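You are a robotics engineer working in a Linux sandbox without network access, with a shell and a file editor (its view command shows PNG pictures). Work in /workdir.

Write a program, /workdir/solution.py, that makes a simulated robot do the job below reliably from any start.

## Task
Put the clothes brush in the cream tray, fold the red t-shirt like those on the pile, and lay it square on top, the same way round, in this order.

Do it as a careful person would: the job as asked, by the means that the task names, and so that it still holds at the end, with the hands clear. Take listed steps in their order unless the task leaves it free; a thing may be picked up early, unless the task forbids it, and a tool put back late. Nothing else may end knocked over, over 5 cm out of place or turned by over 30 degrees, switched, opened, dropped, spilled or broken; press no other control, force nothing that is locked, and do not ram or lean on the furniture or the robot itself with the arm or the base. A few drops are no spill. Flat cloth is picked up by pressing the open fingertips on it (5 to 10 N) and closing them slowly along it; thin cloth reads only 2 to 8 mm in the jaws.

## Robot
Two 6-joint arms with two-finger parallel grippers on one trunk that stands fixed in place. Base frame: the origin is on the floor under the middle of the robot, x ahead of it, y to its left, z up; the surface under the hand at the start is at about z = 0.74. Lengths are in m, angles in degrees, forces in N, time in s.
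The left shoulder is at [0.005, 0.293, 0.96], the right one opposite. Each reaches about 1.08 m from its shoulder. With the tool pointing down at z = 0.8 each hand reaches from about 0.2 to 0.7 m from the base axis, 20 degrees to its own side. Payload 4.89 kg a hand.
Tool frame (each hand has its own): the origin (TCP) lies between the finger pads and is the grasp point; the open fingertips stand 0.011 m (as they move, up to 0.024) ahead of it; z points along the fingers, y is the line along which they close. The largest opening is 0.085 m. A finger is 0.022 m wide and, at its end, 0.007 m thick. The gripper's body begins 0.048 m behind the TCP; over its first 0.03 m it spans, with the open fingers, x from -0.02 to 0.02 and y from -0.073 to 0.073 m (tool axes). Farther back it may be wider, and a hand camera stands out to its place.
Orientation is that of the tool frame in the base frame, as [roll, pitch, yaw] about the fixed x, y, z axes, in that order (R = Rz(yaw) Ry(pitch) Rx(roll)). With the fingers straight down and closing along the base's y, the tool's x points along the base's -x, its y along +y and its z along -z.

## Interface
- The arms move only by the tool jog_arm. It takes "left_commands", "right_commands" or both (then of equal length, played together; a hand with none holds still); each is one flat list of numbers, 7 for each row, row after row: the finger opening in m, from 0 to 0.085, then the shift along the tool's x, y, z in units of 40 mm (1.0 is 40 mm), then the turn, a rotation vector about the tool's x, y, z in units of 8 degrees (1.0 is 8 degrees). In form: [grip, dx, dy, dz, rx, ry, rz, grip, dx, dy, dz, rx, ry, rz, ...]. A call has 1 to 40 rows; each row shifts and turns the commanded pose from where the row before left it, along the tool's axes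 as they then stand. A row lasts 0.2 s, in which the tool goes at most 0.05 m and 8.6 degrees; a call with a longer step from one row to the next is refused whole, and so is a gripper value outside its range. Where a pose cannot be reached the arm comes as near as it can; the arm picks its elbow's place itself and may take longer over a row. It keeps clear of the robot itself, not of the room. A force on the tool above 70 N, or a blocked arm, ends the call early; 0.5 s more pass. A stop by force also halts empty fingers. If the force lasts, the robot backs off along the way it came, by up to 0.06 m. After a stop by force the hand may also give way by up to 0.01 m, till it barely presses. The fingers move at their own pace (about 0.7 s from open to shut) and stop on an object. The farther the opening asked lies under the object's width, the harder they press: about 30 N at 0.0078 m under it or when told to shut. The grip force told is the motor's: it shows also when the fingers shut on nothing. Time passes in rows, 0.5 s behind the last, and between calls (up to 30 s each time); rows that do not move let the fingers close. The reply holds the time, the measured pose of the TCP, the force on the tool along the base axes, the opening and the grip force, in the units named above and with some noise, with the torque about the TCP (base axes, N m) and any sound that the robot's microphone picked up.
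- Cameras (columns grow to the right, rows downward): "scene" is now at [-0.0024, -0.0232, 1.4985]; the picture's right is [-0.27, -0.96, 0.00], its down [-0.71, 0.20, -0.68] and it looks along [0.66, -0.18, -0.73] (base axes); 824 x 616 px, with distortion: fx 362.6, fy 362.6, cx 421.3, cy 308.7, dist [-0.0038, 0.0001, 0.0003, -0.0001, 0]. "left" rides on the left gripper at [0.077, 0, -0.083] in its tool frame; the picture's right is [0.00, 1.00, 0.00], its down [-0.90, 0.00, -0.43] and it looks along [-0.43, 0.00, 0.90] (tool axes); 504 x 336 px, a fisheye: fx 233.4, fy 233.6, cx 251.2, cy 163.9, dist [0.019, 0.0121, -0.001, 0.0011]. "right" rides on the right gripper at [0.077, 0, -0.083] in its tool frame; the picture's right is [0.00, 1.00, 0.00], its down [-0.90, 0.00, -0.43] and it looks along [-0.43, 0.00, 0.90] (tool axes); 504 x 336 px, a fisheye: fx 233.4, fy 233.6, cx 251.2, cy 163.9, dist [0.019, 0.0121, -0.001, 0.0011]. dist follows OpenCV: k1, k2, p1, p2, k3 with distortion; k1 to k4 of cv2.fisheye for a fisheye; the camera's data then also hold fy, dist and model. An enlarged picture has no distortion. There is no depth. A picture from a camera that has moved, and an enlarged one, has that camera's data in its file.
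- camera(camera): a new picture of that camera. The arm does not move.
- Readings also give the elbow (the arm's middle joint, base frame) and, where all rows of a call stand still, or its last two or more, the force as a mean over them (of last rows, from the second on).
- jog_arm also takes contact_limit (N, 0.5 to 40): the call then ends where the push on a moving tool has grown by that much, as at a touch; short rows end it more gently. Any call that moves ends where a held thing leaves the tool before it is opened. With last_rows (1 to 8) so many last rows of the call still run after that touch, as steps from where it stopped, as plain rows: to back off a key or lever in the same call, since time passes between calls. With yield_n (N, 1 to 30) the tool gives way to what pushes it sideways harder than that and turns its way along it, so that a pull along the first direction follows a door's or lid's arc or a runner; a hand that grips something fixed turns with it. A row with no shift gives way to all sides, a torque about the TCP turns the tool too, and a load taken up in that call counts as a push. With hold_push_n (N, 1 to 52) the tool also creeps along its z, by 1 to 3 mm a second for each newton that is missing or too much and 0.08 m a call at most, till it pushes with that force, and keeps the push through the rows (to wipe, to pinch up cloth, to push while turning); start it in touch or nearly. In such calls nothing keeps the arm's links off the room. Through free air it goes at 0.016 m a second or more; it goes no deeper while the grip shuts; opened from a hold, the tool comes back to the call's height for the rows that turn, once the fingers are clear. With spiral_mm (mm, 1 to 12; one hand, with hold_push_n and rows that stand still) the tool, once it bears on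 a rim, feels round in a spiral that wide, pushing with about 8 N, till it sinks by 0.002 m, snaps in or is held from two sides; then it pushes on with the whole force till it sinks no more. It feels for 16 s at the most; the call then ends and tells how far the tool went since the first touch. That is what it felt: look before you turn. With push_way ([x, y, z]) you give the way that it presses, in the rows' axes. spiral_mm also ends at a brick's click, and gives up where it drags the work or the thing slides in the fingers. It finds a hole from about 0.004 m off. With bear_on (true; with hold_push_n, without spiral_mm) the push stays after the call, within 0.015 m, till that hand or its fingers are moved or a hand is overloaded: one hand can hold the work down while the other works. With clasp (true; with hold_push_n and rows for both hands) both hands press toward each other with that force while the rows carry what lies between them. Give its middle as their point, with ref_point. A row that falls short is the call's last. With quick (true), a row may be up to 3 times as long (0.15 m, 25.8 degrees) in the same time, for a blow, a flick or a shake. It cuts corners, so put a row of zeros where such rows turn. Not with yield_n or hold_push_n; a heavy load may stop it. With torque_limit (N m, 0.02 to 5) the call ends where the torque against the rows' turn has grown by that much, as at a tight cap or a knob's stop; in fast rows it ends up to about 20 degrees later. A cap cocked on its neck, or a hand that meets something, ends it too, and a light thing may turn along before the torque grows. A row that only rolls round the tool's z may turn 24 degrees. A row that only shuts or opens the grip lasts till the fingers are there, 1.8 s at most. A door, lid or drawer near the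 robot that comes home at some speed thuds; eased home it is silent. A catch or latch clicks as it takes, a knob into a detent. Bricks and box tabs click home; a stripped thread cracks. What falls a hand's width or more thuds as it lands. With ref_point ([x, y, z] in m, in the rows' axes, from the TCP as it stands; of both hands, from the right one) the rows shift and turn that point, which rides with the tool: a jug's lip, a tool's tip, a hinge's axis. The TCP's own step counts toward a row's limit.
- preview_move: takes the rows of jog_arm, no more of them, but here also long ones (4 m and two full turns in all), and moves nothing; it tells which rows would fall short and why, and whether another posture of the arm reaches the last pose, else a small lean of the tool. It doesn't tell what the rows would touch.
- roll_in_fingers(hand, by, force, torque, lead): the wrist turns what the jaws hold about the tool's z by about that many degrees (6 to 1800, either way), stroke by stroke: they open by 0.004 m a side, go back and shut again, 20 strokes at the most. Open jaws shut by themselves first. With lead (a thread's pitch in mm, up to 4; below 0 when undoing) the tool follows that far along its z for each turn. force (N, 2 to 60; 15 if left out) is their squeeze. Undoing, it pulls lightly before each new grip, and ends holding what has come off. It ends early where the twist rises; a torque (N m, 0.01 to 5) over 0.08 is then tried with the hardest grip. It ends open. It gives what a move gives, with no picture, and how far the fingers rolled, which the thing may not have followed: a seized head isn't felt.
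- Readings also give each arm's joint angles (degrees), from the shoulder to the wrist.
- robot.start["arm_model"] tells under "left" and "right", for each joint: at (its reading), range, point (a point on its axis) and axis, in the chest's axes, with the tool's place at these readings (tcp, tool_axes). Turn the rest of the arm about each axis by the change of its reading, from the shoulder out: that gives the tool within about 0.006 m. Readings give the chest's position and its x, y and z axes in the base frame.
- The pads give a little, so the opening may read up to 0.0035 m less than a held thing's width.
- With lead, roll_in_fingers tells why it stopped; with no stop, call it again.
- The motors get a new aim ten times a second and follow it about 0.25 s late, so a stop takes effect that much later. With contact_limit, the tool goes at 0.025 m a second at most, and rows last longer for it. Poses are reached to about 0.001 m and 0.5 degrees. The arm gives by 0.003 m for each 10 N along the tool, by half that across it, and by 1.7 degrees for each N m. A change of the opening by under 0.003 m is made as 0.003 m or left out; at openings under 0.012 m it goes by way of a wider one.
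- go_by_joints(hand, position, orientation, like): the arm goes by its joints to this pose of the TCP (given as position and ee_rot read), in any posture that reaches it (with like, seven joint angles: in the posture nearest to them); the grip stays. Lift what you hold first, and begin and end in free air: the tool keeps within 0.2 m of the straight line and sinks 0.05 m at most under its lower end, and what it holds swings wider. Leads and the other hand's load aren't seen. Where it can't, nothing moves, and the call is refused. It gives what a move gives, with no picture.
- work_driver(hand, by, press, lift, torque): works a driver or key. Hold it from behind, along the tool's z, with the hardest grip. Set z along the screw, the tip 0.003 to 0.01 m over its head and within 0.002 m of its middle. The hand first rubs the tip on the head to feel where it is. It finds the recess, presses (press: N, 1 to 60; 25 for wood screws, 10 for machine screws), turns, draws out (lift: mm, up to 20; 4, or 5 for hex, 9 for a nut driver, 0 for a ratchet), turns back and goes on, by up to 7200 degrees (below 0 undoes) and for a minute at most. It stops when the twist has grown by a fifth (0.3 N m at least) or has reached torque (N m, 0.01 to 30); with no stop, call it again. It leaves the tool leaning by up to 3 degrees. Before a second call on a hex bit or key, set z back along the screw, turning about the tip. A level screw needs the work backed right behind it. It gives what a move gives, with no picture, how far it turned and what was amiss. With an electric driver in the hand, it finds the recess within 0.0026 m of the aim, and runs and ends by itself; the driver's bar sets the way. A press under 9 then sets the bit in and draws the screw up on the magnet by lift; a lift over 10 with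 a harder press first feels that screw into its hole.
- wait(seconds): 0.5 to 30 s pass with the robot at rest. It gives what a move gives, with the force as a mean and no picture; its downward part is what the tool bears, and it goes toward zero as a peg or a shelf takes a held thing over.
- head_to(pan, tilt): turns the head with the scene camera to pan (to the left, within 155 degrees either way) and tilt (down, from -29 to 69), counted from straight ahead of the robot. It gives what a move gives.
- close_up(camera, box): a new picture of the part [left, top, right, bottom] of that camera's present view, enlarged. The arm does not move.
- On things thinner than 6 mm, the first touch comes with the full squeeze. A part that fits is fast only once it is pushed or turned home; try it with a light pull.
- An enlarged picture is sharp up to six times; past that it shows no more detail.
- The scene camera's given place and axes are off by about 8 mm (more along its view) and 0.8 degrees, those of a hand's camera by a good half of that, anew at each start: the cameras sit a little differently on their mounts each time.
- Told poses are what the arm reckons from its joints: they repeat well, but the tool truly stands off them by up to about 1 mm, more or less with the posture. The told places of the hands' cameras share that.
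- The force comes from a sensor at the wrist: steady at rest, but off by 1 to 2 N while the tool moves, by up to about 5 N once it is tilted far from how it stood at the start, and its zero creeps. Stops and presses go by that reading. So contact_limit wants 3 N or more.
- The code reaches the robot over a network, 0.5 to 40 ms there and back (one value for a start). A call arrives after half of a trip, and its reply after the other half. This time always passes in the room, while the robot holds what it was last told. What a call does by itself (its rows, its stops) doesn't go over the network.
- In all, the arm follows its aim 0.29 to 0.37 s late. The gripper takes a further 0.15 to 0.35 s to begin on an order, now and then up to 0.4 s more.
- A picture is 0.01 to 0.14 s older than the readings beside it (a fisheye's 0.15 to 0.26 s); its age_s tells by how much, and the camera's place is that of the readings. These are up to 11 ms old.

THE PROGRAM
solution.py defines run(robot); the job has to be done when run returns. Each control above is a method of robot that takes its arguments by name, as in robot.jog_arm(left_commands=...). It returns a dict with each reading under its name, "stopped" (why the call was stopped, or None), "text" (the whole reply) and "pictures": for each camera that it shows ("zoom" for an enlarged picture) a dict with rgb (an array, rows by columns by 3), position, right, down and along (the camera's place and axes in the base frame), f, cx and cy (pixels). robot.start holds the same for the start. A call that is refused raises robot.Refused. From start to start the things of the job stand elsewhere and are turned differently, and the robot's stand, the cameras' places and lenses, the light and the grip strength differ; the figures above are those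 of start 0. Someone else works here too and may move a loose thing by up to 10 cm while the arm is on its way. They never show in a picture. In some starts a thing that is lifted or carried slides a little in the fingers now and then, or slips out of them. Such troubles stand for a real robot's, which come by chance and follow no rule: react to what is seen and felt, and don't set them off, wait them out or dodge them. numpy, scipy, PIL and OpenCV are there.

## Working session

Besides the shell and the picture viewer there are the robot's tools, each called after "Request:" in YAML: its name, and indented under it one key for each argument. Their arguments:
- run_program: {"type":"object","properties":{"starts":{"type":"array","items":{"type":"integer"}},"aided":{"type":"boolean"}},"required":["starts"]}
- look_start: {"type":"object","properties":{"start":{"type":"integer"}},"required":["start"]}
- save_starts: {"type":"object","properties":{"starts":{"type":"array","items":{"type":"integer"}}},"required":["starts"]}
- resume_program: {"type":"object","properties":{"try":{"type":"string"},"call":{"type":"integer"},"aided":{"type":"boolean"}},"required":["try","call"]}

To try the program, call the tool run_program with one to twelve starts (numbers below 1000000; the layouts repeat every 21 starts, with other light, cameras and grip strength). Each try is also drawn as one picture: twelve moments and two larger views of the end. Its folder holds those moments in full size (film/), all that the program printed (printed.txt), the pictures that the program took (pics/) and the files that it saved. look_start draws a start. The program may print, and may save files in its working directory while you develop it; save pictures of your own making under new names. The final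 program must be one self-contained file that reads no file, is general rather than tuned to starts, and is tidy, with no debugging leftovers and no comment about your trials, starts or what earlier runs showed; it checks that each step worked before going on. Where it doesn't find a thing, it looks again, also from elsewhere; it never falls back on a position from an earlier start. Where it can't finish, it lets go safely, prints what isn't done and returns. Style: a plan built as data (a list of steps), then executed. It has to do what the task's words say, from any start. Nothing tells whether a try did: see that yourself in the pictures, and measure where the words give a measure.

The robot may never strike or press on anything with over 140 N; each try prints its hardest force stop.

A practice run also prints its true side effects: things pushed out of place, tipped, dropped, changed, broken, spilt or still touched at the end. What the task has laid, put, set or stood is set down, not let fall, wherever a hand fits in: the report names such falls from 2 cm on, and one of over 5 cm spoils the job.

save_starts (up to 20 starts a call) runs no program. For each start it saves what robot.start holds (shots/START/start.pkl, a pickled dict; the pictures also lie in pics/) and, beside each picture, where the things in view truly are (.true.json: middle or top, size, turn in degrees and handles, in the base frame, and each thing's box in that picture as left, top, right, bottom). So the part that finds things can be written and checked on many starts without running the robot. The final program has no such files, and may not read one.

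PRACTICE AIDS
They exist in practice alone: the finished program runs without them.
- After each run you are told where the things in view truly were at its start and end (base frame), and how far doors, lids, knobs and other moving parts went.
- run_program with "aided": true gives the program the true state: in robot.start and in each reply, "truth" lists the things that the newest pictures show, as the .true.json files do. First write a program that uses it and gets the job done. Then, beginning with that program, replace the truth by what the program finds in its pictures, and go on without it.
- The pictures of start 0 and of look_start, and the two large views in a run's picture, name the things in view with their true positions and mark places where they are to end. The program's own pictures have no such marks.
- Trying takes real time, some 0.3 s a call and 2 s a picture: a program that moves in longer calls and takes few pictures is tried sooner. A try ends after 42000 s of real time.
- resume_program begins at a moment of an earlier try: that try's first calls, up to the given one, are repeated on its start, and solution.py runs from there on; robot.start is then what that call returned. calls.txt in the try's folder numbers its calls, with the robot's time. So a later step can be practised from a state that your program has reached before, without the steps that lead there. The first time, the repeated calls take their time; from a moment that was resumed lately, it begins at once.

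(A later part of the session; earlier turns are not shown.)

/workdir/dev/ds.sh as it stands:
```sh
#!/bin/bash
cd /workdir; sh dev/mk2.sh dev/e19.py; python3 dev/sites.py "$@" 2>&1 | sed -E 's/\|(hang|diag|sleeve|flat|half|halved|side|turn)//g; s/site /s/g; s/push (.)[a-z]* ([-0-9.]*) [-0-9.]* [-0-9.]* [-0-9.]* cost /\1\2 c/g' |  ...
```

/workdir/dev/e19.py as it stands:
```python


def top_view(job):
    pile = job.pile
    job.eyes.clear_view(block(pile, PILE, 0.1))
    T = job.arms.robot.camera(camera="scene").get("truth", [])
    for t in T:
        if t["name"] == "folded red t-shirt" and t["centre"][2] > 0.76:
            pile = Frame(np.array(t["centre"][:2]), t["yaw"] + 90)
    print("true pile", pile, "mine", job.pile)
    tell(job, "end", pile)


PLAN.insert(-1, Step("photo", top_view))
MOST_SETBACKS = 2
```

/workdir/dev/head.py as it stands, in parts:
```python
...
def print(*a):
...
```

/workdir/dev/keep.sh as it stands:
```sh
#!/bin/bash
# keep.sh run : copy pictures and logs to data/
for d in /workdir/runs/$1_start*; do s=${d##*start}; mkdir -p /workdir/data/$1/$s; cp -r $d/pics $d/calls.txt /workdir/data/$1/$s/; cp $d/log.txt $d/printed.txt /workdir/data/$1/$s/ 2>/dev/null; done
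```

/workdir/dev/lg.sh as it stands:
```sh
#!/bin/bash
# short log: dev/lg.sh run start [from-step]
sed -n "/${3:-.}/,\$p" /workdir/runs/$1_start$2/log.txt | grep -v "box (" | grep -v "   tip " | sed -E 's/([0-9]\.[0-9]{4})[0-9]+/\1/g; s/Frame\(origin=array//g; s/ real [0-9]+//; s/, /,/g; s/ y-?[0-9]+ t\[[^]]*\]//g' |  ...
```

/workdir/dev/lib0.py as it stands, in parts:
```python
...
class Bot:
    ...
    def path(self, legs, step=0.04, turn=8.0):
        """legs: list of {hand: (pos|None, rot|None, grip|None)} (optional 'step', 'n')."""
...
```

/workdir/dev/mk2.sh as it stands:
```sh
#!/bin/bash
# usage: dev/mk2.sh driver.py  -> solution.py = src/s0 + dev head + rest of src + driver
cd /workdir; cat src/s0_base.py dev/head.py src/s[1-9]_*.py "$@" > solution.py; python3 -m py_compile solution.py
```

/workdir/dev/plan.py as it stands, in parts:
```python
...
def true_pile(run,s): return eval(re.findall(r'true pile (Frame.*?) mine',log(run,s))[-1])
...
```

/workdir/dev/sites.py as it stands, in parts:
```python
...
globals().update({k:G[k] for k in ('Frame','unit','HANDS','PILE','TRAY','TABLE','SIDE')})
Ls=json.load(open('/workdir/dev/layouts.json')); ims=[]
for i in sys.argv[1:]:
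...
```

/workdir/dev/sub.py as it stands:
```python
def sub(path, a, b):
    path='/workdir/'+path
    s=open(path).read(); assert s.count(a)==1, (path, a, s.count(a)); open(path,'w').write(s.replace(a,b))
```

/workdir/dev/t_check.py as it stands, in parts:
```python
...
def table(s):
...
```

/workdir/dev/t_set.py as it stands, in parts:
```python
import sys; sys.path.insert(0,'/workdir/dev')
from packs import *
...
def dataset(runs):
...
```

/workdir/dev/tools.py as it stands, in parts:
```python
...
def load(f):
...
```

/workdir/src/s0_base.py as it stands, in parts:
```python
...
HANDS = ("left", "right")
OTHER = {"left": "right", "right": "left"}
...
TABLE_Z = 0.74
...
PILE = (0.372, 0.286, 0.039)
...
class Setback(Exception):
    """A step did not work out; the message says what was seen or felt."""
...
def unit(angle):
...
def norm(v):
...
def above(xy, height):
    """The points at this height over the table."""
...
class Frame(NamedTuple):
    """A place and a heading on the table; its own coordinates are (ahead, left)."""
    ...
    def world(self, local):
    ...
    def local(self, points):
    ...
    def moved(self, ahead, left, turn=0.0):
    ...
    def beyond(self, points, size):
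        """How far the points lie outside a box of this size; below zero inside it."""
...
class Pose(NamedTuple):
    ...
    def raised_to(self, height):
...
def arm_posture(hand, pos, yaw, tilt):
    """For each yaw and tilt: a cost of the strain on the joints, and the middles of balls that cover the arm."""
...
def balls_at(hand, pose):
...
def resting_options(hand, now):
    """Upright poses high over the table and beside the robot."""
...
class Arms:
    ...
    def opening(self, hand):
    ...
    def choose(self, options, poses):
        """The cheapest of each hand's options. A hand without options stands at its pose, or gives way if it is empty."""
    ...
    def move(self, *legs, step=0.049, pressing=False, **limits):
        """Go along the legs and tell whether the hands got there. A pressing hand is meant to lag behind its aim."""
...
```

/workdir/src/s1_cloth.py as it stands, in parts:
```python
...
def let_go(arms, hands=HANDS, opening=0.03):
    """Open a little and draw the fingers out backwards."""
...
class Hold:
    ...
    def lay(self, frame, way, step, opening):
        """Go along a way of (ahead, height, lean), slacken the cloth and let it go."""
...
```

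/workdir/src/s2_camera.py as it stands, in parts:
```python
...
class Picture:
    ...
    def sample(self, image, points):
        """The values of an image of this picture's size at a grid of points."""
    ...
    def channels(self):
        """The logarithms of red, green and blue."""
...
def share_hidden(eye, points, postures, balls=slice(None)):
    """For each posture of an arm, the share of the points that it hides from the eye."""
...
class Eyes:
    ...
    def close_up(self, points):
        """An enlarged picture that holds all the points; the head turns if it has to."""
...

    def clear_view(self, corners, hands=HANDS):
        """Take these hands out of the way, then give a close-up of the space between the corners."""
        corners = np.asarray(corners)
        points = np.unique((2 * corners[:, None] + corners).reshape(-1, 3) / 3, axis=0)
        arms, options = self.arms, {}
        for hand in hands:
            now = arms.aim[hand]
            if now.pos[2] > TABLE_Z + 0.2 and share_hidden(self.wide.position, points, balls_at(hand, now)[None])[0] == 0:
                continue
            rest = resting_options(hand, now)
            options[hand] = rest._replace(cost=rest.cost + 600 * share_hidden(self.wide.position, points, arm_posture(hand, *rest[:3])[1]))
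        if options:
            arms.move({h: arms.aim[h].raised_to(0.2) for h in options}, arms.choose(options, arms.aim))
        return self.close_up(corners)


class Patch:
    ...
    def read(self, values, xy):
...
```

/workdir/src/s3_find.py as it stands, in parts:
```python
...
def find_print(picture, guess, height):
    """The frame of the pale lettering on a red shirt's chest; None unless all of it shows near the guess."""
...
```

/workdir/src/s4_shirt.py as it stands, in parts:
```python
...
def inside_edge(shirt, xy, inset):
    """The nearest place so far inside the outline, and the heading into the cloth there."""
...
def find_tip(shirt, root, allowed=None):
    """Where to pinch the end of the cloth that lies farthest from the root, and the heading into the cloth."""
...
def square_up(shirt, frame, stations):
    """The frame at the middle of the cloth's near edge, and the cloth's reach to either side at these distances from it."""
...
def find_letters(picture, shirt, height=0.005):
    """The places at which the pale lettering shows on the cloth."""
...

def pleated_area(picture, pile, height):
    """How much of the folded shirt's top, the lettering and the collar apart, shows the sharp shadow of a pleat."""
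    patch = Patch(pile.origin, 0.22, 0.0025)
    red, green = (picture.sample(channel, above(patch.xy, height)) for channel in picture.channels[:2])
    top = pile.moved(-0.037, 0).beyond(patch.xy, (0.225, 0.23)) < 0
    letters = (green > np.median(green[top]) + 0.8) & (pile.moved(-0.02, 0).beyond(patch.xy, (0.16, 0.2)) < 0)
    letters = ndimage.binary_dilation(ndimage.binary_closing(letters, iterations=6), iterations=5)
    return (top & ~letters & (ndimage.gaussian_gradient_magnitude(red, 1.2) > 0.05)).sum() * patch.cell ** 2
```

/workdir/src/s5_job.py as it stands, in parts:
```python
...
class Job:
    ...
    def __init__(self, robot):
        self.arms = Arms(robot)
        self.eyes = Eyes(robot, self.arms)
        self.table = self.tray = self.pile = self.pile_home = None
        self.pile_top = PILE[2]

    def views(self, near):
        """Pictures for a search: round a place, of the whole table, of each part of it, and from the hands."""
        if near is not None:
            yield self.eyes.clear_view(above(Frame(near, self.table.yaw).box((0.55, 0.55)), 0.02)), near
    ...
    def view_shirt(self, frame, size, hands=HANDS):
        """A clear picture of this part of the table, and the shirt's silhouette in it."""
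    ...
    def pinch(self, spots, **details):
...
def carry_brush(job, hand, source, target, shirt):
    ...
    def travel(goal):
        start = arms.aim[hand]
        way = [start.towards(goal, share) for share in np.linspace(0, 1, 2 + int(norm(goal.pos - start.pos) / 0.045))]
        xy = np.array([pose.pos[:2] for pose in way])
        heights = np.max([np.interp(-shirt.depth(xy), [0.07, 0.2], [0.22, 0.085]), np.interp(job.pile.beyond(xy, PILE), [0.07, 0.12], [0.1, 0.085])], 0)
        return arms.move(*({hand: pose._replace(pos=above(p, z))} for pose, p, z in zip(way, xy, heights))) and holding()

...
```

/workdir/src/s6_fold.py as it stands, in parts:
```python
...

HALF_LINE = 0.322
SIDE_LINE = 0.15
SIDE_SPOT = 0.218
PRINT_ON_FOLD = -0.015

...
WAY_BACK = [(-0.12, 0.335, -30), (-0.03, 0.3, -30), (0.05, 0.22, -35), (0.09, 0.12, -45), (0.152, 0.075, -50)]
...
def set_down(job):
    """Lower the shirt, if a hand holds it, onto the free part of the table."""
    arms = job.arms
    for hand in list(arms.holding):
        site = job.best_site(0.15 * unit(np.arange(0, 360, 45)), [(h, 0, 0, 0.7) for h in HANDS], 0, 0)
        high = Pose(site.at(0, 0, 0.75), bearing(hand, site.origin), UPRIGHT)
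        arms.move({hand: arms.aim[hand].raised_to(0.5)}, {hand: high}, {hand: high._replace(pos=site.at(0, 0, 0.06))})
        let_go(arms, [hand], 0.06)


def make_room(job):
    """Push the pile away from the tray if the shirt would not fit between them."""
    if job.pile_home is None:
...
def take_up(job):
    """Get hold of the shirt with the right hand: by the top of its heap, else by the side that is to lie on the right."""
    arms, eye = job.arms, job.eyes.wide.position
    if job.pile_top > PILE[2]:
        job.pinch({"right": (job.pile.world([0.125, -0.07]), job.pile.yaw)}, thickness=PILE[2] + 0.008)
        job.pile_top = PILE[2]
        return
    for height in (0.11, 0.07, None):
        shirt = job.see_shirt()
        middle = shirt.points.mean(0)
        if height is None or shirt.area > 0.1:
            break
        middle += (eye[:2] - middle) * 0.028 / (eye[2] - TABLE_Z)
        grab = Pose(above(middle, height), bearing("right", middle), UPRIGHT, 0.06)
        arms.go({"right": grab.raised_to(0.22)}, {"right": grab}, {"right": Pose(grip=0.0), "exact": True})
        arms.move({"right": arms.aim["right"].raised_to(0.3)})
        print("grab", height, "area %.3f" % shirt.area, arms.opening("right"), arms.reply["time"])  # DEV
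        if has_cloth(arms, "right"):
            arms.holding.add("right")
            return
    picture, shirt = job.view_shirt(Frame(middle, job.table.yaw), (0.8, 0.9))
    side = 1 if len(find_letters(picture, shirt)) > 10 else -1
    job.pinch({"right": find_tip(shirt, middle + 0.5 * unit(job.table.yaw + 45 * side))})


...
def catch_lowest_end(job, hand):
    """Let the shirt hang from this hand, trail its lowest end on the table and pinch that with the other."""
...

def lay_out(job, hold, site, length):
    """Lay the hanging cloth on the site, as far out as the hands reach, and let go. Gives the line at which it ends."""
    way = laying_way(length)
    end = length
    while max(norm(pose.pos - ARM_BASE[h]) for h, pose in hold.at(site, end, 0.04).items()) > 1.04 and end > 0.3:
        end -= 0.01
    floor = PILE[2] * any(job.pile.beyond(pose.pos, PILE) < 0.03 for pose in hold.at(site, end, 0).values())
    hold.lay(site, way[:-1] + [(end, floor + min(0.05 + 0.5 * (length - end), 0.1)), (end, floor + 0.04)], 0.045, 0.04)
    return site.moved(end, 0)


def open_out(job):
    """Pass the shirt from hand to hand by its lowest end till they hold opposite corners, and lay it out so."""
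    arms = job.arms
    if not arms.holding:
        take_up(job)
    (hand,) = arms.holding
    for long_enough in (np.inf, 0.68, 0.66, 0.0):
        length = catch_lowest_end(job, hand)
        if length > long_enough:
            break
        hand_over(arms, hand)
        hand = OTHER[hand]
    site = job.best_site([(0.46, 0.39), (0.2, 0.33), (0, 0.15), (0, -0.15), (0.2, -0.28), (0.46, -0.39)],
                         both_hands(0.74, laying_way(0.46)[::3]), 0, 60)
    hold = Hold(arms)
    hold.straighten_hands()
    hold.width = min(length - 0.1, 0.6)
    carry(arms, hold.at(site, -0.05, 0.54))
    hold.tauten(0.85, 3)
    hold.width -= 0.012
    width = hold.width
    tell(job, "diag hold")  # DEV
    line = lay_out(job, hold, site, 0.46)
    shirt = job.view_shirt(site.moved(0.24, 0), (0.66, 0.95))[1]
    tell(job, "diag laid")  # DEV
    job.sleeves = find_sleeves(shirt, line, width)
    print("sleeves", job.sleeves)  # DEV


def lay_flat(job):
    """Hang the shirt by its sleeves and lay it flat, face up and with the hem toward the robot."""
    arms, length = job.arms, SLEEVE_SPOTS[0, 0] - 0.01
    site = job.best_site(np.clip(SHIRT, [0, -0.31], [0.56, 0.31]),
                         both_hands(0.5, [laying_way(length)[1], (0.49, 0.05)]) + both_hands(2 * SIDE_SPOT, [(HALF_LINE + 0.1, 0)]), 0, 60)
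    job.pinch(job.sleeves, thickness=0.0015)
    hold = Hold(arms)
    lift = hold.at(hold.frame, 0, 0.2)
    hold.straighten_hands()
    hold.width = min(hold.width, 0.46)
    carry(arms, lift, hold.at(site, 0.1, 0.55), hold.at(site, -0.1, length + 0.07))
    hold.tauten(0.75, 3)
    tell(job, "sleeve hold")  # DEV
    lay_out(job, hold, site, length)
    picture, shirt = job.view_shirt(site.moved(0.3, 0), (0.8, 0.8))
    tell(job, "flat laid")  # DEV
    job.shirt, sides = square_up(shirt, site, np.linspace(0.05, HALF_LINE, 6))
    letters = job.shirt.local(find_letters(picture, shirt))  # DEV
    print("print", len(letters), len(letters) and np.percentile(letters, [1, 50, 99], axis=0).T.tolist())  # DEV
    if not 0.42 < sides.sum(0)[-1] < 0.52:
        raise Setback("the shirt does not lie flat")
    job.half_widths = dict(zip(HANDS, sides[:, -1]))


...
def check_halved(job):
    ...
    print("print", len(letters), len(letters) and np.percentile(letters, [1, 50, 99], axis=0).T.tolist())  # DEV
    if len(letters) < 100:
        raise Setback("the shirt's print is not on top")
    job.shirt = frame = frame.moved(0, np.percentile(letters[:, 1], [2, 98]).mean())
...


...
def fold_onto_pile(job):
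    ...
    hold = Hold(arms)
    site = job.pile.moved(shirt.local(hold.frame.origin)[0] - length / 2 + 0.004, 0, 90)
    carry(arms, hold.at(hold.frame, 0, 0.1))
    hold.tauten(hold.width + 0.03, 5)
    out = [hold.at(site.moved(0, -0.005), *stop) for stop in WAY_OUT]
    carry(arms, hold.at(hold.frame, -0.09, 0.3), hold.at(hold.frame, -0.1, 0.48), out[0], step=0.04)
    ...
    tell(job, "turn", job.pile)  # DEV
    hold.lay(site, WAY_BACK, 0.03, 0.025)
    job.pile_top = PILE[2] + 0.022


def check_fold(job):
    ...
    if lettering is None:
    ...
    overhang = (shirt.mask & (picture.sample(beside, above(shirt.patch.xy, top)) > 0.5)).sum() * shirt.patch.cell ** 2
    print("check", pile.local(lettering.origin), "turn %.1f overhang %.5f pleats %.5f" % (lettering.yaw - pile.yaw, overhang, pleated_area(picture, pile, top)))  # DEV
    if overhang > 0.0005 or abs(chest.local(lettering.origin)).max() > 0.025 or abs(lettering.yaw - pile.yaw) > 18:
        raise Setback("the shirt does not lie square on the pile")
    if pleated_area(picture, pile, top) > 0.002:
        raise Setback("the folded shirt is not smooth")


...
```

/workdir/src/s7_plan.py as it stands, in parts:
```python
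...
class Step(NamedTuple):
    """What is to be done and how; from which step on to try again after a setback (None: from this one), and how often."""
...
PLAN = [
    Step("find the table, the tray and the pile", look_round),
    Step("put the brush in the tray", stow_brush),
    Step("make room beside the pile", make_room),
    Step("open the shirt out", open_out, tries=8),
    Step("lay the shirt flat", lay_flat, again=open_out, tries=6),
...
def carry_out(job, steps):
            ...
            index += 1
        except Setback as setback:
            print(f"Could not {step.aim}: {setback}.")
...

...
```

```bash
cd /workdir && cat > /tmp/ed.py <<'EOF'
import sys; sys.path.insert(0,'/workdir/dev')
from sub import sub
s=open('/workdir/src/s4_shirt.py').read()
s=s[:s.index('def pleated_area')]+'''def pleated_area(picture, chest, height):
    """How much of the folded shirt's top round the lettering shows a pleat's dark line or the edge of its sheen."""
    cell = 0.00125
    ahead, left = np.meshgrid(np.arange(-0.125, 0.09, cell), np.arange(-0.115, 0.115, cell), indexing="ij")
    red, green = (picture.sample(channel, above(chest.world(np.stack([ahead, left], -1)), height)) for channel in picture.channels[:2])
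    letters = (green > np.median(green) + 0.8) & (abs(ahead) < 0.08) & (abs(left) < 0.1)
    plain = ndimage.distance_transform_edt(~letters) * cell > 0.015
    light, sheen = (ndimage.gaussian_filter(image, (1, 3)) for image in ((red + green) / 2, green - red))
    lines = (ndimage.grey_closing(light, (9, 1)) - light > 0.2) | (abs(ndimage.gaussian_filter(sheen, 1, order=(1, 0))) > 0.06)
    return (lines & plain).sum() * cell ** 2
'''
open('/workdir/src/s4_shirt.py','w').write(s)
F='src/s6_fold.py'
sub(F,'''"turn %.1f overhang %.5f pleats %.5f" % (lettering.yaw - pile.yaw, overhang, pleated_area(picture, pile, top)))''','''"turn %.1f overhang %.5f pleats %.6f" % (lettering.yaw - pile.yaw, overhang, pleated_area(picture, Frame(lettering.origin, pile.yaw), top)))''')
sub(F,'if pleated_area(picture, pile, top) > 0.002:','if pleated_area(picture, Frame(lettering.origin, pile.yaw), top) > 0.0001:')
sub(F,'HALF_LINE = 0.322','HALF_LINE = 0.329')
sub(F,'PRINT_ON_FOLD = -0.015','PRINT_ON_FOLD = -0.02')
sub(F,'length / 2 + 0.004, 0, 90)','length / 2 + 0.008, 0, 90)')
sub(F,'site.moved(0, -0.005)','site.moved(0, -0.014)')
sub(F,'''        job.pinch({"right": (job.pile.world([0.125, -0.07]), job.pile.yaw)}, thickness=PILE[2] + 0.008)
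        job.pile_top = PILE[2]
''','''        job.pile_top = PILE[2]
        job.pinch({"right": (job.pile.world([-0.04, -0.1]), job.pile.yaw)}, thickness=PILE[2] + 0.005)
''')
sub(F,'''    picture, shirt = job.view_shirt(Frame(middle, job.table.yaw), (0.8, 0.9))
    side = 1 if len(find_letters(picture, shirt)) > 10 else -1
    job.pinch({"right": find_tip(shirt, middle + 0.5 * unit(job.table.yaw + 45 * side))})
''','''    lay = Frame(middle, (job.shirt or job.table).yaw)
    shirt = job.view_shirt(lay, (0.8, 0.9))[1]
    side = lay.world([lay.local(shirt.points)[:, 0].max() - 0.31, 0.3 if job.face_down else -0.3])
    job.pinch({"right": inside_edge(shirt, side, 0.04)})
    job.face_down = False
''')
sub(F,'''    if len(letters) < 100:
        raise Setback("the shirt's print is not on top")''','''    job.face_down = len(letters) < 100
    if job.face_down:
        raise Setback("the shirt's print is not on top")''')
sub(F,'''    for long_enough in (np.inf, 0.68, 0.66, 0.0):
        length = catch_lowest_end(job, hand)
        if length > long_enough:
''','''    for long_enough, single_end in ((np.inf, 0.0), (0.68, 0.006), (0.66, 0.006), (0.0, np.inf)):
        length = catch_lowest_end(job, hand)
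        if length > long_enough and arms.opening(OTHER[hand]) < single_end:
''')
sub(F,'''        let_go(arms, [hand], 0.06)


def make_room''','''        let_go(arms, [hand], 0.06)
        job.pile_top = PILE[2]


def make_room''')
sub(F,'''    hold.lay(site, WAY_BACK, 0.03, 0.025)
    job.pile_top = PILE[2] + 0.022
''','''    job.pile_top = PILE[2] + 0.022
    hold.lay(site, WAY_BACK, 0.03, 0.025)
''')
sub(F,'''    if not 0.42 < sides.sum(0)[-1] < 0.52:
        raise Setback("the shirt does not lie flat")
    job.half_widths = dict(zip(HANDS, sides[:, -1]))
''','''    # A sleeve may lie beside the body, so each side is followed up from the hem.
    job.half_widths = {h: min(side[-1], np.polyval(siegelslopes(side, stations), HALF_LINE) + 0.005) for h, side in zip(HANDS, sides)}
    if not 0.42 < sum(job.half_widths.values()) < 0.52:
        raise Setback("the shirt does not lie flat")
''')
sub(F,'''    job.shirt, sides = square_up(shirt, site, np.linspace(0.05, HALF_LINE, 6))
''','''    stations = np.linspace(0.05, HALF_LINE, 6)
    job.shirt, sides = square_up(shirt, site, stations)
''')
sub(F,'''    lay_out(job, hold, site, length)
    picture''','''    lay_out(job, hold, site, length)
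    job.shirt = site
    picture''')
sub('src/s5_job.py','''        self.table = self.tray = self.pile = self.pile_home = None
        self.pile_top = PILE[2]
''','''        self.table = self.tray = self.pile = self.pile_home = None
        self.pile_top = PILE[2]
        # What was last measured on the shirt.
        self.shirt = self.sleeves = self.half_widths = self.length = self.left_outline = None
        self.face_down = False
''')
sub('src/s5_job.py','[0.22, 0.085]), np.interp(job.pile.beyond(xy, PILE), [0.07, 0.12], [0.1, 0.085])]','[0.22, 0.077]), np.interp(job.pile.beyond(xy, PILE), [0.07, 0.12], [0.1, 0.077])]')
sub('src/s2_camera.py','''        arms, options = self.arms, {}
        for hand in hands:
            now = arms.aim[hand]
            if now.pos[2] > TABLE_Z + 0.2 and share_hidden(self.wide.position, points, balls_at(hand, now)[None])[0] == 0:
                continue
            rest = resting_options(hand, now)
            options[hand] = rest._replace(cost=rest.cost + 600 * share_hidden(self.wide.position, points, arm_posture(hand, *rest[:3])[1]))
        if options:
            arms.move({h: arms.aim[h].raised_to(0.2) for h in options}, arms.choose(options, arms.aim))
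        return self.close_up(corners)
''','''        if not self.step_aside(points, hands):
            for hand in reversed(hands):
                self.step_aside(points, [hand])
        return self.close_up(corners)
''')
sub('src/s2_camera.py','''    def clear_view(self''','''    def step_aside(self, points, hands):
        """Take those of these hands aside that are low or hide one of the points, and tell whether they got there."""
        arms, options = self.arms, {}
        for hand in hands:
            now = arms.aim[hand]
            if now.pos[2] < TABLE_Z + 0.2 or share_hidden(self.wide.position, points, balls_at(hand, now)[None])[0] > 0:
                rest = resting_options(hand, now)
                options[hand] = rest._replace(cost=rest.cost + 600 * share_hidden(self.wide.position, points, arm_posture(hand, *rest[:3])[1]))
        return not options or arms.move({h: arms.aim[h].raised_to(0.2) for h in options}, arms.choose(options, arms.aim))

    def clear_view(self''')
sub('src/s7_plan.py','except Setback as setback:','except (Setback, job.arms.robot.Refused) as setback:')
EOF
python3 /tmp/ed.py; sh dev/mk2.sh dev/e19.py; cat > dev/t_chk.py <<'EOF'
import sys; sys.path.insert(0,'/workdir/dev')
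from t_set import *
D=[(r,s,'172' if (r,s)==('033','60') else n,F,z) for r,s,n,F,z in dataset(sys.argv[1:])]
D+=[(r,s,n,true_pile(r,s),z) for r,s,n,z in (('031','6','173',.819),('031','6','189',.834),('032','3','184',.816),('032','3','202',.82))]
for run,s,n,F,z in sorted(D,key=lambda d:d[4]):
    p=pic(run,s,n); top=PILE[2]+0.022
    L=find_print(p,F.moved(PRINT_ON_FOLD,0),top)
    print(run,s,z, L and (F.local(L.origin).round(3), round(L.yaw-F.yaw,1), round(1e6*pleated_area(p,Frame(L.origin,F.yaw),top))))
EOF
python3 dev/t_chk.py 025 027 033; grep -n Refused dev/fake2.py | head -3
```

```text
027 3 0.808 (array([-0.018,  0.018]), -2.5, 0)
033 52 0.812 (array([-0.028, -0.005]), -5.0, 0)
033 58 0.814 (array([-0.029,  0.014]), 0.2, 0)
033 59 0.814 (array([-0.034,  0.003]), -2.9, 0)
033 53 0.816 (array([-0.028,  0.004]), -4.7, 16)
032 3 0.816 (array([-0.027,  0.006]), 5.6, 0)
033 56 0.818 (array([-0.026,  0.008]), 8.2, 0)
033 42 0.819 (array([-0.03 ,  0.004]), -3.9, 0)
033 57 0.819 (array([-0.036,  0.006]), 0.2, 0)
031 6 0.819 (array([-0.01 ,  0.003]), 11.0, 2)
027 12 0.82 (array([-0.022, -0.006]), 4.2, 0)
033 50 0.82 (array([-0.025,  0.005]), 2.5, 0)
032 3 0.82 (array([-0.033, -0.004]), 1.6, 47)
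025 13 0.823 (array([-0.021,  0.002]), -8.2, 0)
033 60 0.823 (array([-0.028,  0.005]), 0.3, 0)
027 9 0.828 (array([-0.022,  0.008]), 10.2, 31)
025 4 0.832 (array([-0.009,  0.023]), -2.0, 0)
027 6 0.834 (array([-0.016,  0.006]), 5.2, 38)
031 6 0.834 (array([-0.007,  0.008]), 0.7, 0)
033 43 0.835 (array([-0.026,  0.01 ]), -6.5, 319)
025 5 0.837 (array([-0.013,  0.004]), -9.7, 102)
027 0 0.843 None
6:class Refused(Exception): pass
8:    Refused=Refused
```

```bash
cd /workdir && cat > /tmp/ed.py <<'EOF'
import sys; sys.path.insert(0,'/workdir/dev')
from sub import sub
sub('src/s4_shirt.py','np.arange(-0.125, 0.09, cell), np.arange(-0.115, 0.115, cell)','np.arange(-0.13, 0.09, cell), np.arange(-0.13, 0.1, cell)')
EOF
python3 /tmp/ed.py; sh dev/mk2.sh dev/e19.py; python3 dev/t_chk.py 025 027 033 | awk '{printf "%s:%s %s %s; ", $1,$2,$3,$NF}'; echo; sh dev/ds.sh 2 3 4 5 6 9 12 13 19 7
```

```text
027:3 0.808 0); 033:52 0.812 0); 033:58 0.814 0); 033:59 0.814 0); 033:53 0.816 16); 032:3 0.816 0); 033:56 0.818 0); 033:42 0.819 0); 033:57 0.819 0); 031:6 0.819 2); 027:12 0.82 0); 033:50 0.82 0); 032:3 0.82 47); 025:13 0.823 0); 033:60 0.823 30); 027:9 0.828 22); 025:4 0.832 0); 027:6 0.834 198); 031:6 0.834 0); 033:43 0.835 405); 025:5 0.837 102); 027:0 0.843 None; 
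2 t 122 s10|s2|s24|s15|s34|ov-0.38,-0.30 {}
3 t 147 r-0.168 c4|s3|s12|s20|s23|s43|r0.288 c19|ov-0.11,-0.10|r-0.120 c4 {}
4 t 140 s12|s14|s42|s47|s55|r0.280 c36|ov-0.10,-0.08|r-0.280 c4 {}
5 t 122 s10|s1|s22|s14|s41|ov-0.40,-0.30 {}
6 t 146 r-0.151 c4|s15|s19|s39|s130|s118|r0.211 c24|ov-0.19,-0.16|r-0.060 c4 {}
9 t 136 s10|s8|s17|s31|s38|r0.130 c33|ov-0.31,-0.20|r-0.130 c4 {}
12 t 143 r-0.206 c4|s11|s1|s48|s23|s98|r0.206 c57|ov-0.08,-0.23 {}
13 t 144 r-0.122 c4|s6|s10|s18|s31|s40|r0.232 c23|ov-0.24,-0.14|r-0.110 c4 {}
19 t 145 r-0.064 c4|s5|s4|s17|s4|s28|r0.134 c18|ov-0.26,-0.25|r-0.070 c4 {}
7 t 179 r-0.069 c2|s14|s282|s103|s55|!!{'reach': 10, 'arms': 1}|!!{'reach': 5, 'arms': 1}|s120|r0.359 c19|!!{'reach': 1}|ov-0.09,0.27|r-0.290 c4 {}
```

View /tmp/m.png

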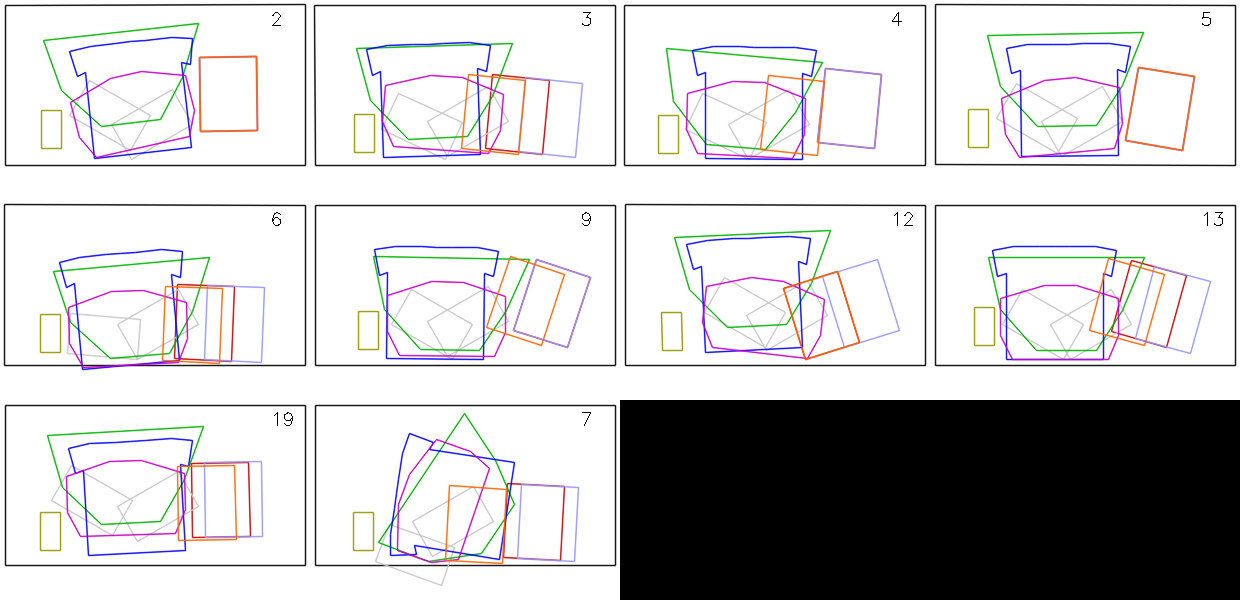

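```bash
cd /workdir && sed -i 's/top) > 0.0001:/top) > 0.00008:/' src/s6_fold.py && python3 - <<'EOF'
import json
L=json.load(open('/workdir/dev/layouts.json'))
print(L['7'])
open('/workdir/dev/e24.py','w').write(open('/workdir/dev/e19.py').read().replace('MOST_SETBACKS = 2','MOST_SETBACKS = 3')+f'''
FORCED = {[L[k]['tray'][:2] for k in ('2','5','9')]}


def forced(job):
    if FORCED and min(norm(np.array(FORCED) - job.tray.origin)) < 0.015:
        FORCED.clear()
        raise Setback("forced")


PLAN.append(Step("forced", forced, again=make_room))
''')
print([(k,v['tray'][:2]) for k,v in L.items()])
EOF
sh dev/mk2.sh dev/e24.py
```

```text
{'a': -41.5, 'd': 0.5488941583861868, 'pile': [0.30129468889208577, -0.814939219643078], 'pile_yaw': -44.5, 'tray': [0.831, -0.143, 0.751], 'v0': 0.6735365919944506}
[('0', [0.581, 0.167]), ('1', [0.69, 0.476]), ('2', [0.577, 0.545]), ('3', [0.578, 0.265]), ('4', [0.623, 0.334]), ('5', [0.552, 0.564]), ('6', [0.748, 0.369]), ('7', [0.831, -0.143]), ('8', [0.553, 0.391]), ('9', [0.615, 0.416]), ('10', [0.676, 0.414]), ('11', [0.643, 0.474]), ('12', [0.47, 0.646]), ('13', [0.651, 0.353]), ('14', [0.454, 0.354]), ('15', [0.512, 0.416]), ('16', [0.592, 0.309]), ('17', [0.608, 0.577]), ('18', [0.726, 0.48]), ('19', [0.502, 0.41])]
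```

Request:
run_program:
  starts: [44,45,46,47,48,51,54,55,61]
  aided: true

```text
start 44: the program ran to its end; ended at 115 s after 79 calls; force stops 0; side effects: none; picture: runs/034_start44/film.png
truly, at the start (base frame, m): clothes brush middle [0.623, -0.282, 0.794], turned -85.0 degrees; staff tray top [0.577, 0.545, 0.744], turned -97.0 degrees; red t-shirt middle [0.687, 0.154, 0.781], its own corners (two of the hem, then the upper outer ends) [[0.569, 0.235, 0.742], [0.692, 0.172, 0.741], [0.582, 0.105, 0.743], [0.643, 0.25, 0.741]], the middle of its top edge [0.818, 0.104, 0.749], 13% lying open; cream tray middle [0.577, 0.545, 0.751], turned -97.0 degrees; folded red t-shirt middle [0.656, -0.353, 0.769], turned -96.0 degrees
truly, at the end (base frame, m): clothes brush middle [0.582, 0.549, 0.759], turned -96.0 degrees; staff tray top [0.577, 0.545, 0.744], turned -97.0 degrees; red t-shirt middle [0.544, -0.005, 0.774], its own corners (two of the hem, then the upper outer ends) [[0.51, -0.018, 0.742], [0.526, -0.01, 0.741], [0.531, 0.005, 0.744], [0.487, -0.011, 0.79]], the middle of its top edge [0.526, 0.037, 0.777], 14% lying open; folded red t-shirt middle [0.656, -0.353, 0.769], turned -96.0 degrees; folded red t-shirt middle [0.673, -0.362, 0.749], turned -99.0 degrees
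SETBACK open_out a move with the shirt was cut short (out of reach)
SETBACK open_out a move with the shirt was cut short (out of reach)
SETBACK open_out a move with the shirt was cut short (out of reach)

start 45: the program ran to its end; ended at 244 s after 138 calls; force stops 0; side effects: none; picture: runs/034_start45/film.png
truly, at the start (base frame, m): clothes brush middle [0.615, -0.428, 0.794], turned -87.0 degrees; staff tray top [0.578, 0.265, 0.744], turned -92.0 degrees; red t-shirt middle [0.72, -0.159, 0.781], its own corners (two of the hem, then the upper outer ends) [[0.579, -0.14, 0.742], [0.717, -0.141, 0.741], [0.649, -0.25, 0.743], [0.638, -0.093, 0.741]], the middle of its top edge [0.86, -0.143, 0.749], 13% lying open; folded red t-shirt middle [0.646, -0.499, 0.769], turned -98.0 degrees; folded red t-shirt middle [0.661, -0.514, 0.749], turned -100.0 degrees; cream tray middle [0.578, 0.265, 0.751], turned -92.0 degrees
truly, at the end (base frame, m): clothes brush middle [0.578, 0.267, 0.759], turned -91.0 degrees; staff tray top [0.578, 0.265, 0.744], turned -92.0 degrees; red t-shirt middle [0.63, -0.49, 0.791], its own corners (two of the hem, then the upper outer ends) [[0.773, -0.426, 0.781], [0.753, -0.543, 0.78], [0.681, -0.448, 0.78], [0.706, -0.489, 0.783]], the middle of its top edge [0.818, -0.505, 0.781], 31% lying open; cream tray middle [0.578, 0.265, 0.751], turned -92.0 degrees

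start 46: the program ran to its end; ended at 250 s after 143 calls; force stops 0; side effects: none; picture: runs/034_start46/film.png
truly, at the start (base frame, m): clothes brush middle [0.791, -0.489, 0.794], turned -80.0 degrees; staff tray top [0.623, 0.334, 0.744], turned -85.0 degrees; red t-shirt middle [0.784, -0.099, 0.781], its own corners (two of the hem, then the upper outer ends) [[0.641, -0.106, 0.742], [0.777, -0.082, 0.741], [0.73, -0.202, 0.743], [0.691, -0.049, 0.741]], the middle of its top edge [0.919, -0.059, 0.749], 13% lying open; cream tray middle [0.623, 0.334, 0.751], turned -85.0 degrees; folded red t-shirt middle [0.83, -0.556, 0.769], turned -91.0 degrees; folded red t-shirt middle [0.846, -0.569, 0.749], turned -94.0 degrees
truly, at the end (base frame, m): clothes brush middle [0.627, 0.334, 0.759], turned -86.0 degrees; staff tray top [0.623, 0.334, 0.744], turned -85.0 degrees; red t-shirt middle [0.8, -0.554, 0.792], its own corners (two of the hem, then the upper outer ends) [[0.952, -0.464, 0.783], [0.925, -0.59, 0.781], [0.831, -0.521, 0.781], [0.864, -0.517, 0.784]], the middle of its top edge [0.987, -0.539, 0.781], 30% lying open; cream tray middle [0.623, 0.334, 0.751], turned -85.0 degrees

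start 47: the program ran to its end; ended at 451 s after 269 calls; force stops 0; side effects: none; picture: runs/034_start47/film.png
truly, at the start (base frame, m): clothes brush middle [0.608, -0.27, 0.794], turned -90.0 degrees; staff tray top [0.552, 0.564, 0.744], turned -91.0 degrees; red t-shirt middle [0.681, 0.138, 0.781], its own corners (two of the hem, then the upper outer ends) [[0.538, 0.15, 0.742], [0.677, 0.156, 0.741], [0.614, 0.044, 0.743], [0.595, 0.2, 0.741]], the middle of its top edge [0.819, 0.161, 0.749], 13% lying open; cream tray middle [0.552, 0.564, 0.751], turned -91.0 degrees; folded red t-shirt middle [0.635, -0.343, 0.769], turned -101.0 degrees; folded red t-shirt middle [0.649, -0.353, 0.749], turned -104.0 degrees
truly, at the end (base frame, m): clothes brush middle [0.556, 0.575, 0.759], turned -92.0 degrees; staff tray top [0.552, 0.567, 0.744], turned -91.0 degrees; red t-shirt middle [0.921, 0.03, 0.751], its own corners (two of the hem, then the upper outer ends) [[0.993, -0.113, 0.771], [0.683, -0.149, 0.772], [0.952, -0.208, 0.755], [0.977, 0.38, 0.758]], the middle of its top edge [0.914, 0.077, 0.751], 37% lying open; folded red t-shirt middle [0.635, -0.343, 0.769], turned -101.0 degrees
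SETBACK lay_flat the shirt's near edge is not straight
SETBACK forced forced
SETBACK lay_flat the shirt does not lie flat

start 48: the program ran to its end; ended at 500 s after 277 calls; force stops 0; side effects: none; picture: runs/034_start48/film.png
truly, at the start (base frame, m): clothes brush middle [0.698, -0.329, 0.794], turned -87.0 degrees; staff tray top [0.748, 0.369, 0.744], turned -96.0 degrees; red t-shirt middle [0.818, 0.013, 0.781], its own corners (two of the hem, then the upper outer ends) [[0.721, 0.118, 0.742], [0.827, 0.029, 0.741], [0.705, -0.012, 0.743], [0.796, 0.116, 0.741]], the middle of its top edge [0.936, -0.064, 0.749], 13% lying open; folded red t-shirt middle [0.728, -0.401, 0.769], turned -98.0 degrees; cream tray middle [0.748, 0.369, 0.751], turned -96.0 degrees; folded red t-shirt middle [0.744, -0.414, 0.749], turned -101.0 degrees
truly, at the end (base frame, m): clothes brush middle [0.748, 0.371, 0.759], turned -95.0 degrees; staff tray top [0.748, 0.369, 0.744], turned -96.0 degrees; red t-shirt middle [0.713, -0.391, 0.792], its own corners (two of the hem, then the upper outer ends) [[0.865, -0.342, 0.781], [0.84, -0.449, 0.781], [0.758, -0.356, 0.78], [0.782, -0.397, 0.788]], the middle of its top edge [0.898, -0.419, 0.781], 30% lying open; cream tray middle [0.748, 0.369, 0.751], turned -96.0 degrees; folded red t-shirt middle [0.72, -0.401, 0.769], turned -96.0 degrees
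SETBACK fold_in_half the right hand has lost the shirt
SETBACK check_halved the halved shirt is askew, or not as long as those on the pile

start 51: the program ran to its end; ended at 470 s after 266 calls; force stops 0; side effects: none; picture: runs/034_start51/film.png
truly, at the start (base frame, m): clothes brush middle [0.743, -0.421, 0.794], turned -97.0 degrees; staff tray top [0.615, 0.416, 0.744], turned -89.0 degrees; red t-shirt middle [0.665, -0.023, 0.781], its own corners (two of the hem, then the upper outer ends) [[0.524, 0.0, 0.742], [0.663, -0.005, 0.741], [0.591, -0.112, 0.743], [0.585, 0.044, 0.741]], the middle of its top edge [0.805, -0.012, 0.749], 13% lying open; cream tray middle [0.615, 0.416, 0.751], turned -89.0 degrees
truly, at the end (base frame, m): clothes brush middle [0.621, 0.416, 0.759], turned -88.0 degrees; staff tray top [0.615, 0.416, 0.744], turned -89.0 degrees; red t-shirt middle [0.743, -0.488, 0.791], its own corners (two of the hem, then the upper outer ends) [[0.892, -0.448, 0.791], [0.842, -0.541, 0.786], [0.809, -0.452, 0.78], [0.808, -0.495, 0.786]], the middle of its top edge [0.931, -0.534, 0.781], 31% lying open; cream tray middle [0.615, 0.416, 0.751], turned -89.0 degrees
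SETBACK forced forced

start 54: the program ran to its end; ended at 234 s after 134 calls; force stops 0; side effects: none; picture: runs/034_start54/film.png
truly, at the start (base frame, m): clothes brush middle [0.518, -0.048, 0.794], turned -60.0 degrees; staff tray top [0.47, 0.646, 0.744], turned -87.0 degrees; red t-shirt middle [0.643, 0.243, 0.781], its own corners (two of the hem, then the upper outer ends) [[0.508, 0.288, 0.742], [0.644, 0.261, 0.741], [0.556, 0.167, 0.743], [0.575, 0.323, 0.741]], the middle of its top edge [0.783, 0.232, 0.749], 13% lying open; folded red t-shirt middle [0.579, -0.097, 0.769], turned -70.0 degrees; folded red t-shirt middle [0.594, -0.099, 0.749], turned -73.0 degrees; cream tray middle [0.47, 0.646, 0.751], turned -87.0 degrees
truly, at the end (base frame, m): clothes brush middle [0.475, 0.651, 0.759], turned -86.0 degrees; staff tray top [0.47, 0.646, 0.744], turned -87.0 degrees; red t-shirt middle [0.542, -0.094, 0.791], its own corners (two of the hem, then the upper outer ends) [[0.647, 0.072, 0.781], [0.624, -0.062, 0.787], [0.573, -0.028, 0.78], [0.606, -0.078, 0.786]], the middle of its top edge [0.706, -0.011, 0.781], 30% lying open; folded red t-shirt middle [0.562, -0.091, 0.769], turned -66.0 degrees; folded red t-shirt middle [0.576, -0.093, 0.749], turned -68.0 degrees

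start 55: the program ran to its end; ended at 251 s after 154 calls; force stops 0; side effects: none; picture: runs/034_start55/film.png
truly, at the start (base frame, m): clothes brush middle [0.743, -0.393, 0.794], turned -95.0 degrees; staff tray top [0.651, 0.353, 0.744], turned -91.0 degrees; red t-shirt middle [0.703, -0.018, 0.781], its own corners (two of the hem, then the upper outer ends) [[0.576, 0.047, 0.742], [0.706, 0.001, 0.741], [0.606, -0.08, 0.743], [0.647, 0.071, 0.741]], the middle of its top edge [0.84, -0.049, 0.749], 13% lying open; cream tray middle [0.651, 0.353, 0.751], turned -91.0 degrees
truly, at the end (base frame, m): clothes brush middle [0.658, 0.354, 0.759], turned -90.0 degrees; staff tray top [0.651, 0.353, 0.744], turned -91.0 degrees; red t-shirt middle [0.746, -0.463, 0.791], its own corners (two of the hem, then the upper outer ends) [[0.914, -0.39, 0.792], [0.848, -0.491, 0.78], [0.823, -0.432, 0.78], [0.801, -0.466, 0.785]], the middle of its top edge [0.933, -0.505, 0.781], 31% lying open; cream tray middle [0.651, 0.353, 0.751], turned -91.0 degrees

start 61: the program ran to its end; ended at 671 s after 544 calls; force stops 0; side effects: staff tray was pushed out of place; picture: runs/034_start61/film.png
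truly, at the start (base frame, m): clothes brush middle [0.57, -0.381, 0.794], turned -82.0 degrees; staff tray top [0.502, 0.41, 0.744], turned -94.0 degrees; red t-shirt middle [0.559, 0.029, 0.781], its own corners (two of the hem, then the upper outer ends) [[0.417, 0.024, 0.742], [0.553, 0.047, 0.741], [0.505, -0.073, 0.743], [0.467, 0.08, 0.741]], the middle of its top edge [0.694, 0.069, 0.749], 13% lying open; folded red t-shirt middle [0.608, -0.449, 0.769], turned -93.0 degrees; folded red t-shirt middle [0.625, -0.458, 0.749], turned -95.0 degrees; cream tray middle [0.502, 0.41, 0.751], turned -94.0 degrees
truly, at the end (base frame, m): clothes brush middle [0.463, 0.77, 0.761], turned -71.0 degrees; staff tray top [0.482, 0.497, 0.744], turned -61.0 degrees; red t-shirt middle [0.532, 0.415, 0.772], its own corners (two of the hem, then the upper outer ends) [[0.445, 0.265, 0.742], [0.652, 0.44, 0.758], [0.423, 0.393, 0.764], [0.47, 0.389, 0.741]], the middle of its top edge [0.614, 0.468, 0.768], 16% lying open
SETBACK stow_brush the brush does not come to lie in the tray
SETBACK stow_brush the brush does not come to lie in the tray
SETBACK stow_brush the brush is nowhere to be seen
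```

```bash
cd /workdir; sh dev/keep.sh 034; W=250 sh dev/lg.sh 034 44 "== open_out" | head -12; cat > dev/br.sh <<'EOF'
sed -n '/== stow/,/== open_out/p' /workdir/data/$1/$2/log.txt | sed '/== open_out/q' | grep "^grip\|^brush\|astray\|STOP\|^push\|^==" | sed -E 's/([0-9]\.[0-9]{3})[0-9]+/\1/g; s/Frame\(origin=array//g; s/Pose\(pos=array//; s/, tilt=array\([^)]*\)//; s/, grip=array\([^)]*\)//; s/, /,/g; s/stopped in row//; s/\((left|right) hand\)//; s/: the held thing.*/ LEFT/; s/\b0\././g' | cut -c1-85
EOF
sh dev/br.sh 034 61 | head -40
```

```text
== open_out 47.9
grab 0.11 area 0.055 0.0044 59.0
   site 11 ([0.522,0.142]),yaw=-66.5)
rough 0.520 {'left': Pose(pos=array([0.562,0.444,0.96 ]),yaw=-106.5,tilt=array([-17.041,-57.529]),grip=0.085)}
hang 0.476 t 71.3 | l [0.563,0.445,0.96] F[-0.4,0.1,2.1] o0.0851 g0.1 | r [0.647,-0.143,1.047] F[1.4,0.5,-0.6] o0.0044 g29.7
     truth [[0.549,-0.144,0.744],[0.613,-0.236,0.854],[0.61,-0.035,0.741],[0.43,0.109,0.742],[0.673,0.047,0.742]] 0.21 1.07 
pinch {'left': (-74,0,'z 0.0000',9.5,0.0044,29.9)} 77.7
   lifted {'left': (0.0044,30.6)}
   site 1 ([0.54,0.17]),yaw=53.5)
STOPPED 89.9 None ["right hand out of reach,approached as far as the arm can: row 13 (row 13: the arm would meet the robot's body; short by 0.018 m and 2.0 degrees)"]
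Could not open the shirt out: a move with the shirt was cut short (out of reach).
failed t 89.9 | l [0.488,0.13,1.589] F[1.6,0.2,-0.7] o0.0044 g30.1 | r [0.191,0.028,0.992] F[0.8,0.3,-0.7] o0.0851 g0.0
== stow_brush 22.4
grip right ([ .573,-.382]),yaw=7.5) top .069 [ .573 -.382  .807] False
STOPPED 41.7  12  LEFT
brush right .02 ([ .542,-.026, .959]),yaw=3.155)  12  LEFT
grip left ([ .555,-.103]),yaw=13.0) top .030 [ .555 -.103  .768] True
   astray .0
brush left .042 ([.506,.413,.784]),yaw=-2.900)  6 : the force on the tool changed 
grip left ([.505,.411]),yaw=-3.0) top .045 [.505 .411 .783] True
STOPPED 99.8  3  LEFT
brush left .042 ([.506,.41 ,.783]),yaw=-2.982)  23 : the force on the tool changed
grip left ([.505,.413]),yaw=-3.5) top .039 [.505 .413 .777] True
   astray .006
   astray .003
   astray .003
brush left .042 ([.518,.548,.795]),yaw=-1.999)  4 : the force on the tool changed 
grip left ([.502,.555]),yaw=-5.5) top .043 [.502 .555 .781] True
   astray .0
brush left .045 ([.424,.489,.799]),yaw=-65.519)  3 : the force on the tool changed 
grip left ([.416,.497]),yaw=-78.0) top .058 [.416 .497 .796] True
   astray .000
brush left .044 ([.513,.103,.78 ]),yaw=84.910)  7 : the force on the tool changed 
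grip left ([.509,.111]),yaw=-93.0) top .047 [.509 .111 .785] True
   astray .0
brush left .044 ([.475,.47 ,.797]),yaw=-105.391)  4 : the force on the tool changed 
grip left ([.477,.468]),yaw=72.0) top .052 [.477 .468 .79 ] True
   astray .0
brush left .042 ([.489,.466,.779]),yaw=20.281)  7 : the force on the tool changed 
grip left ([.49 ,.465]),yaw=19.5) top .043 [.49  .465 .786] True
STOPPED 298.4  3  LEFT
brush left .043 ([.491,.466,.786]),yaw=19.2)  27 : the force on the tool changed
== stow_brush 309.1
grip left ([.491,.47 ]),yaw=19.5) top .045 [.491 .47  .786] True
   astray .004
   astray .002
   astray .002
brush left .042 ([.517,.55 ,.808]),yaw=-2.899)  2 : the force on the tool changed 
grip left ([.507,.554]),yaw=-8.0) top .064 [.507 .554 .802] True
   astray .0
brush left .043 ([.514,.152,.763]),yaw=-92.698)  9 : the force on the tool changed 
grip left ([.515,.15 ]),yaw=-94.0) top .034 [.515 .15  .772] False
```

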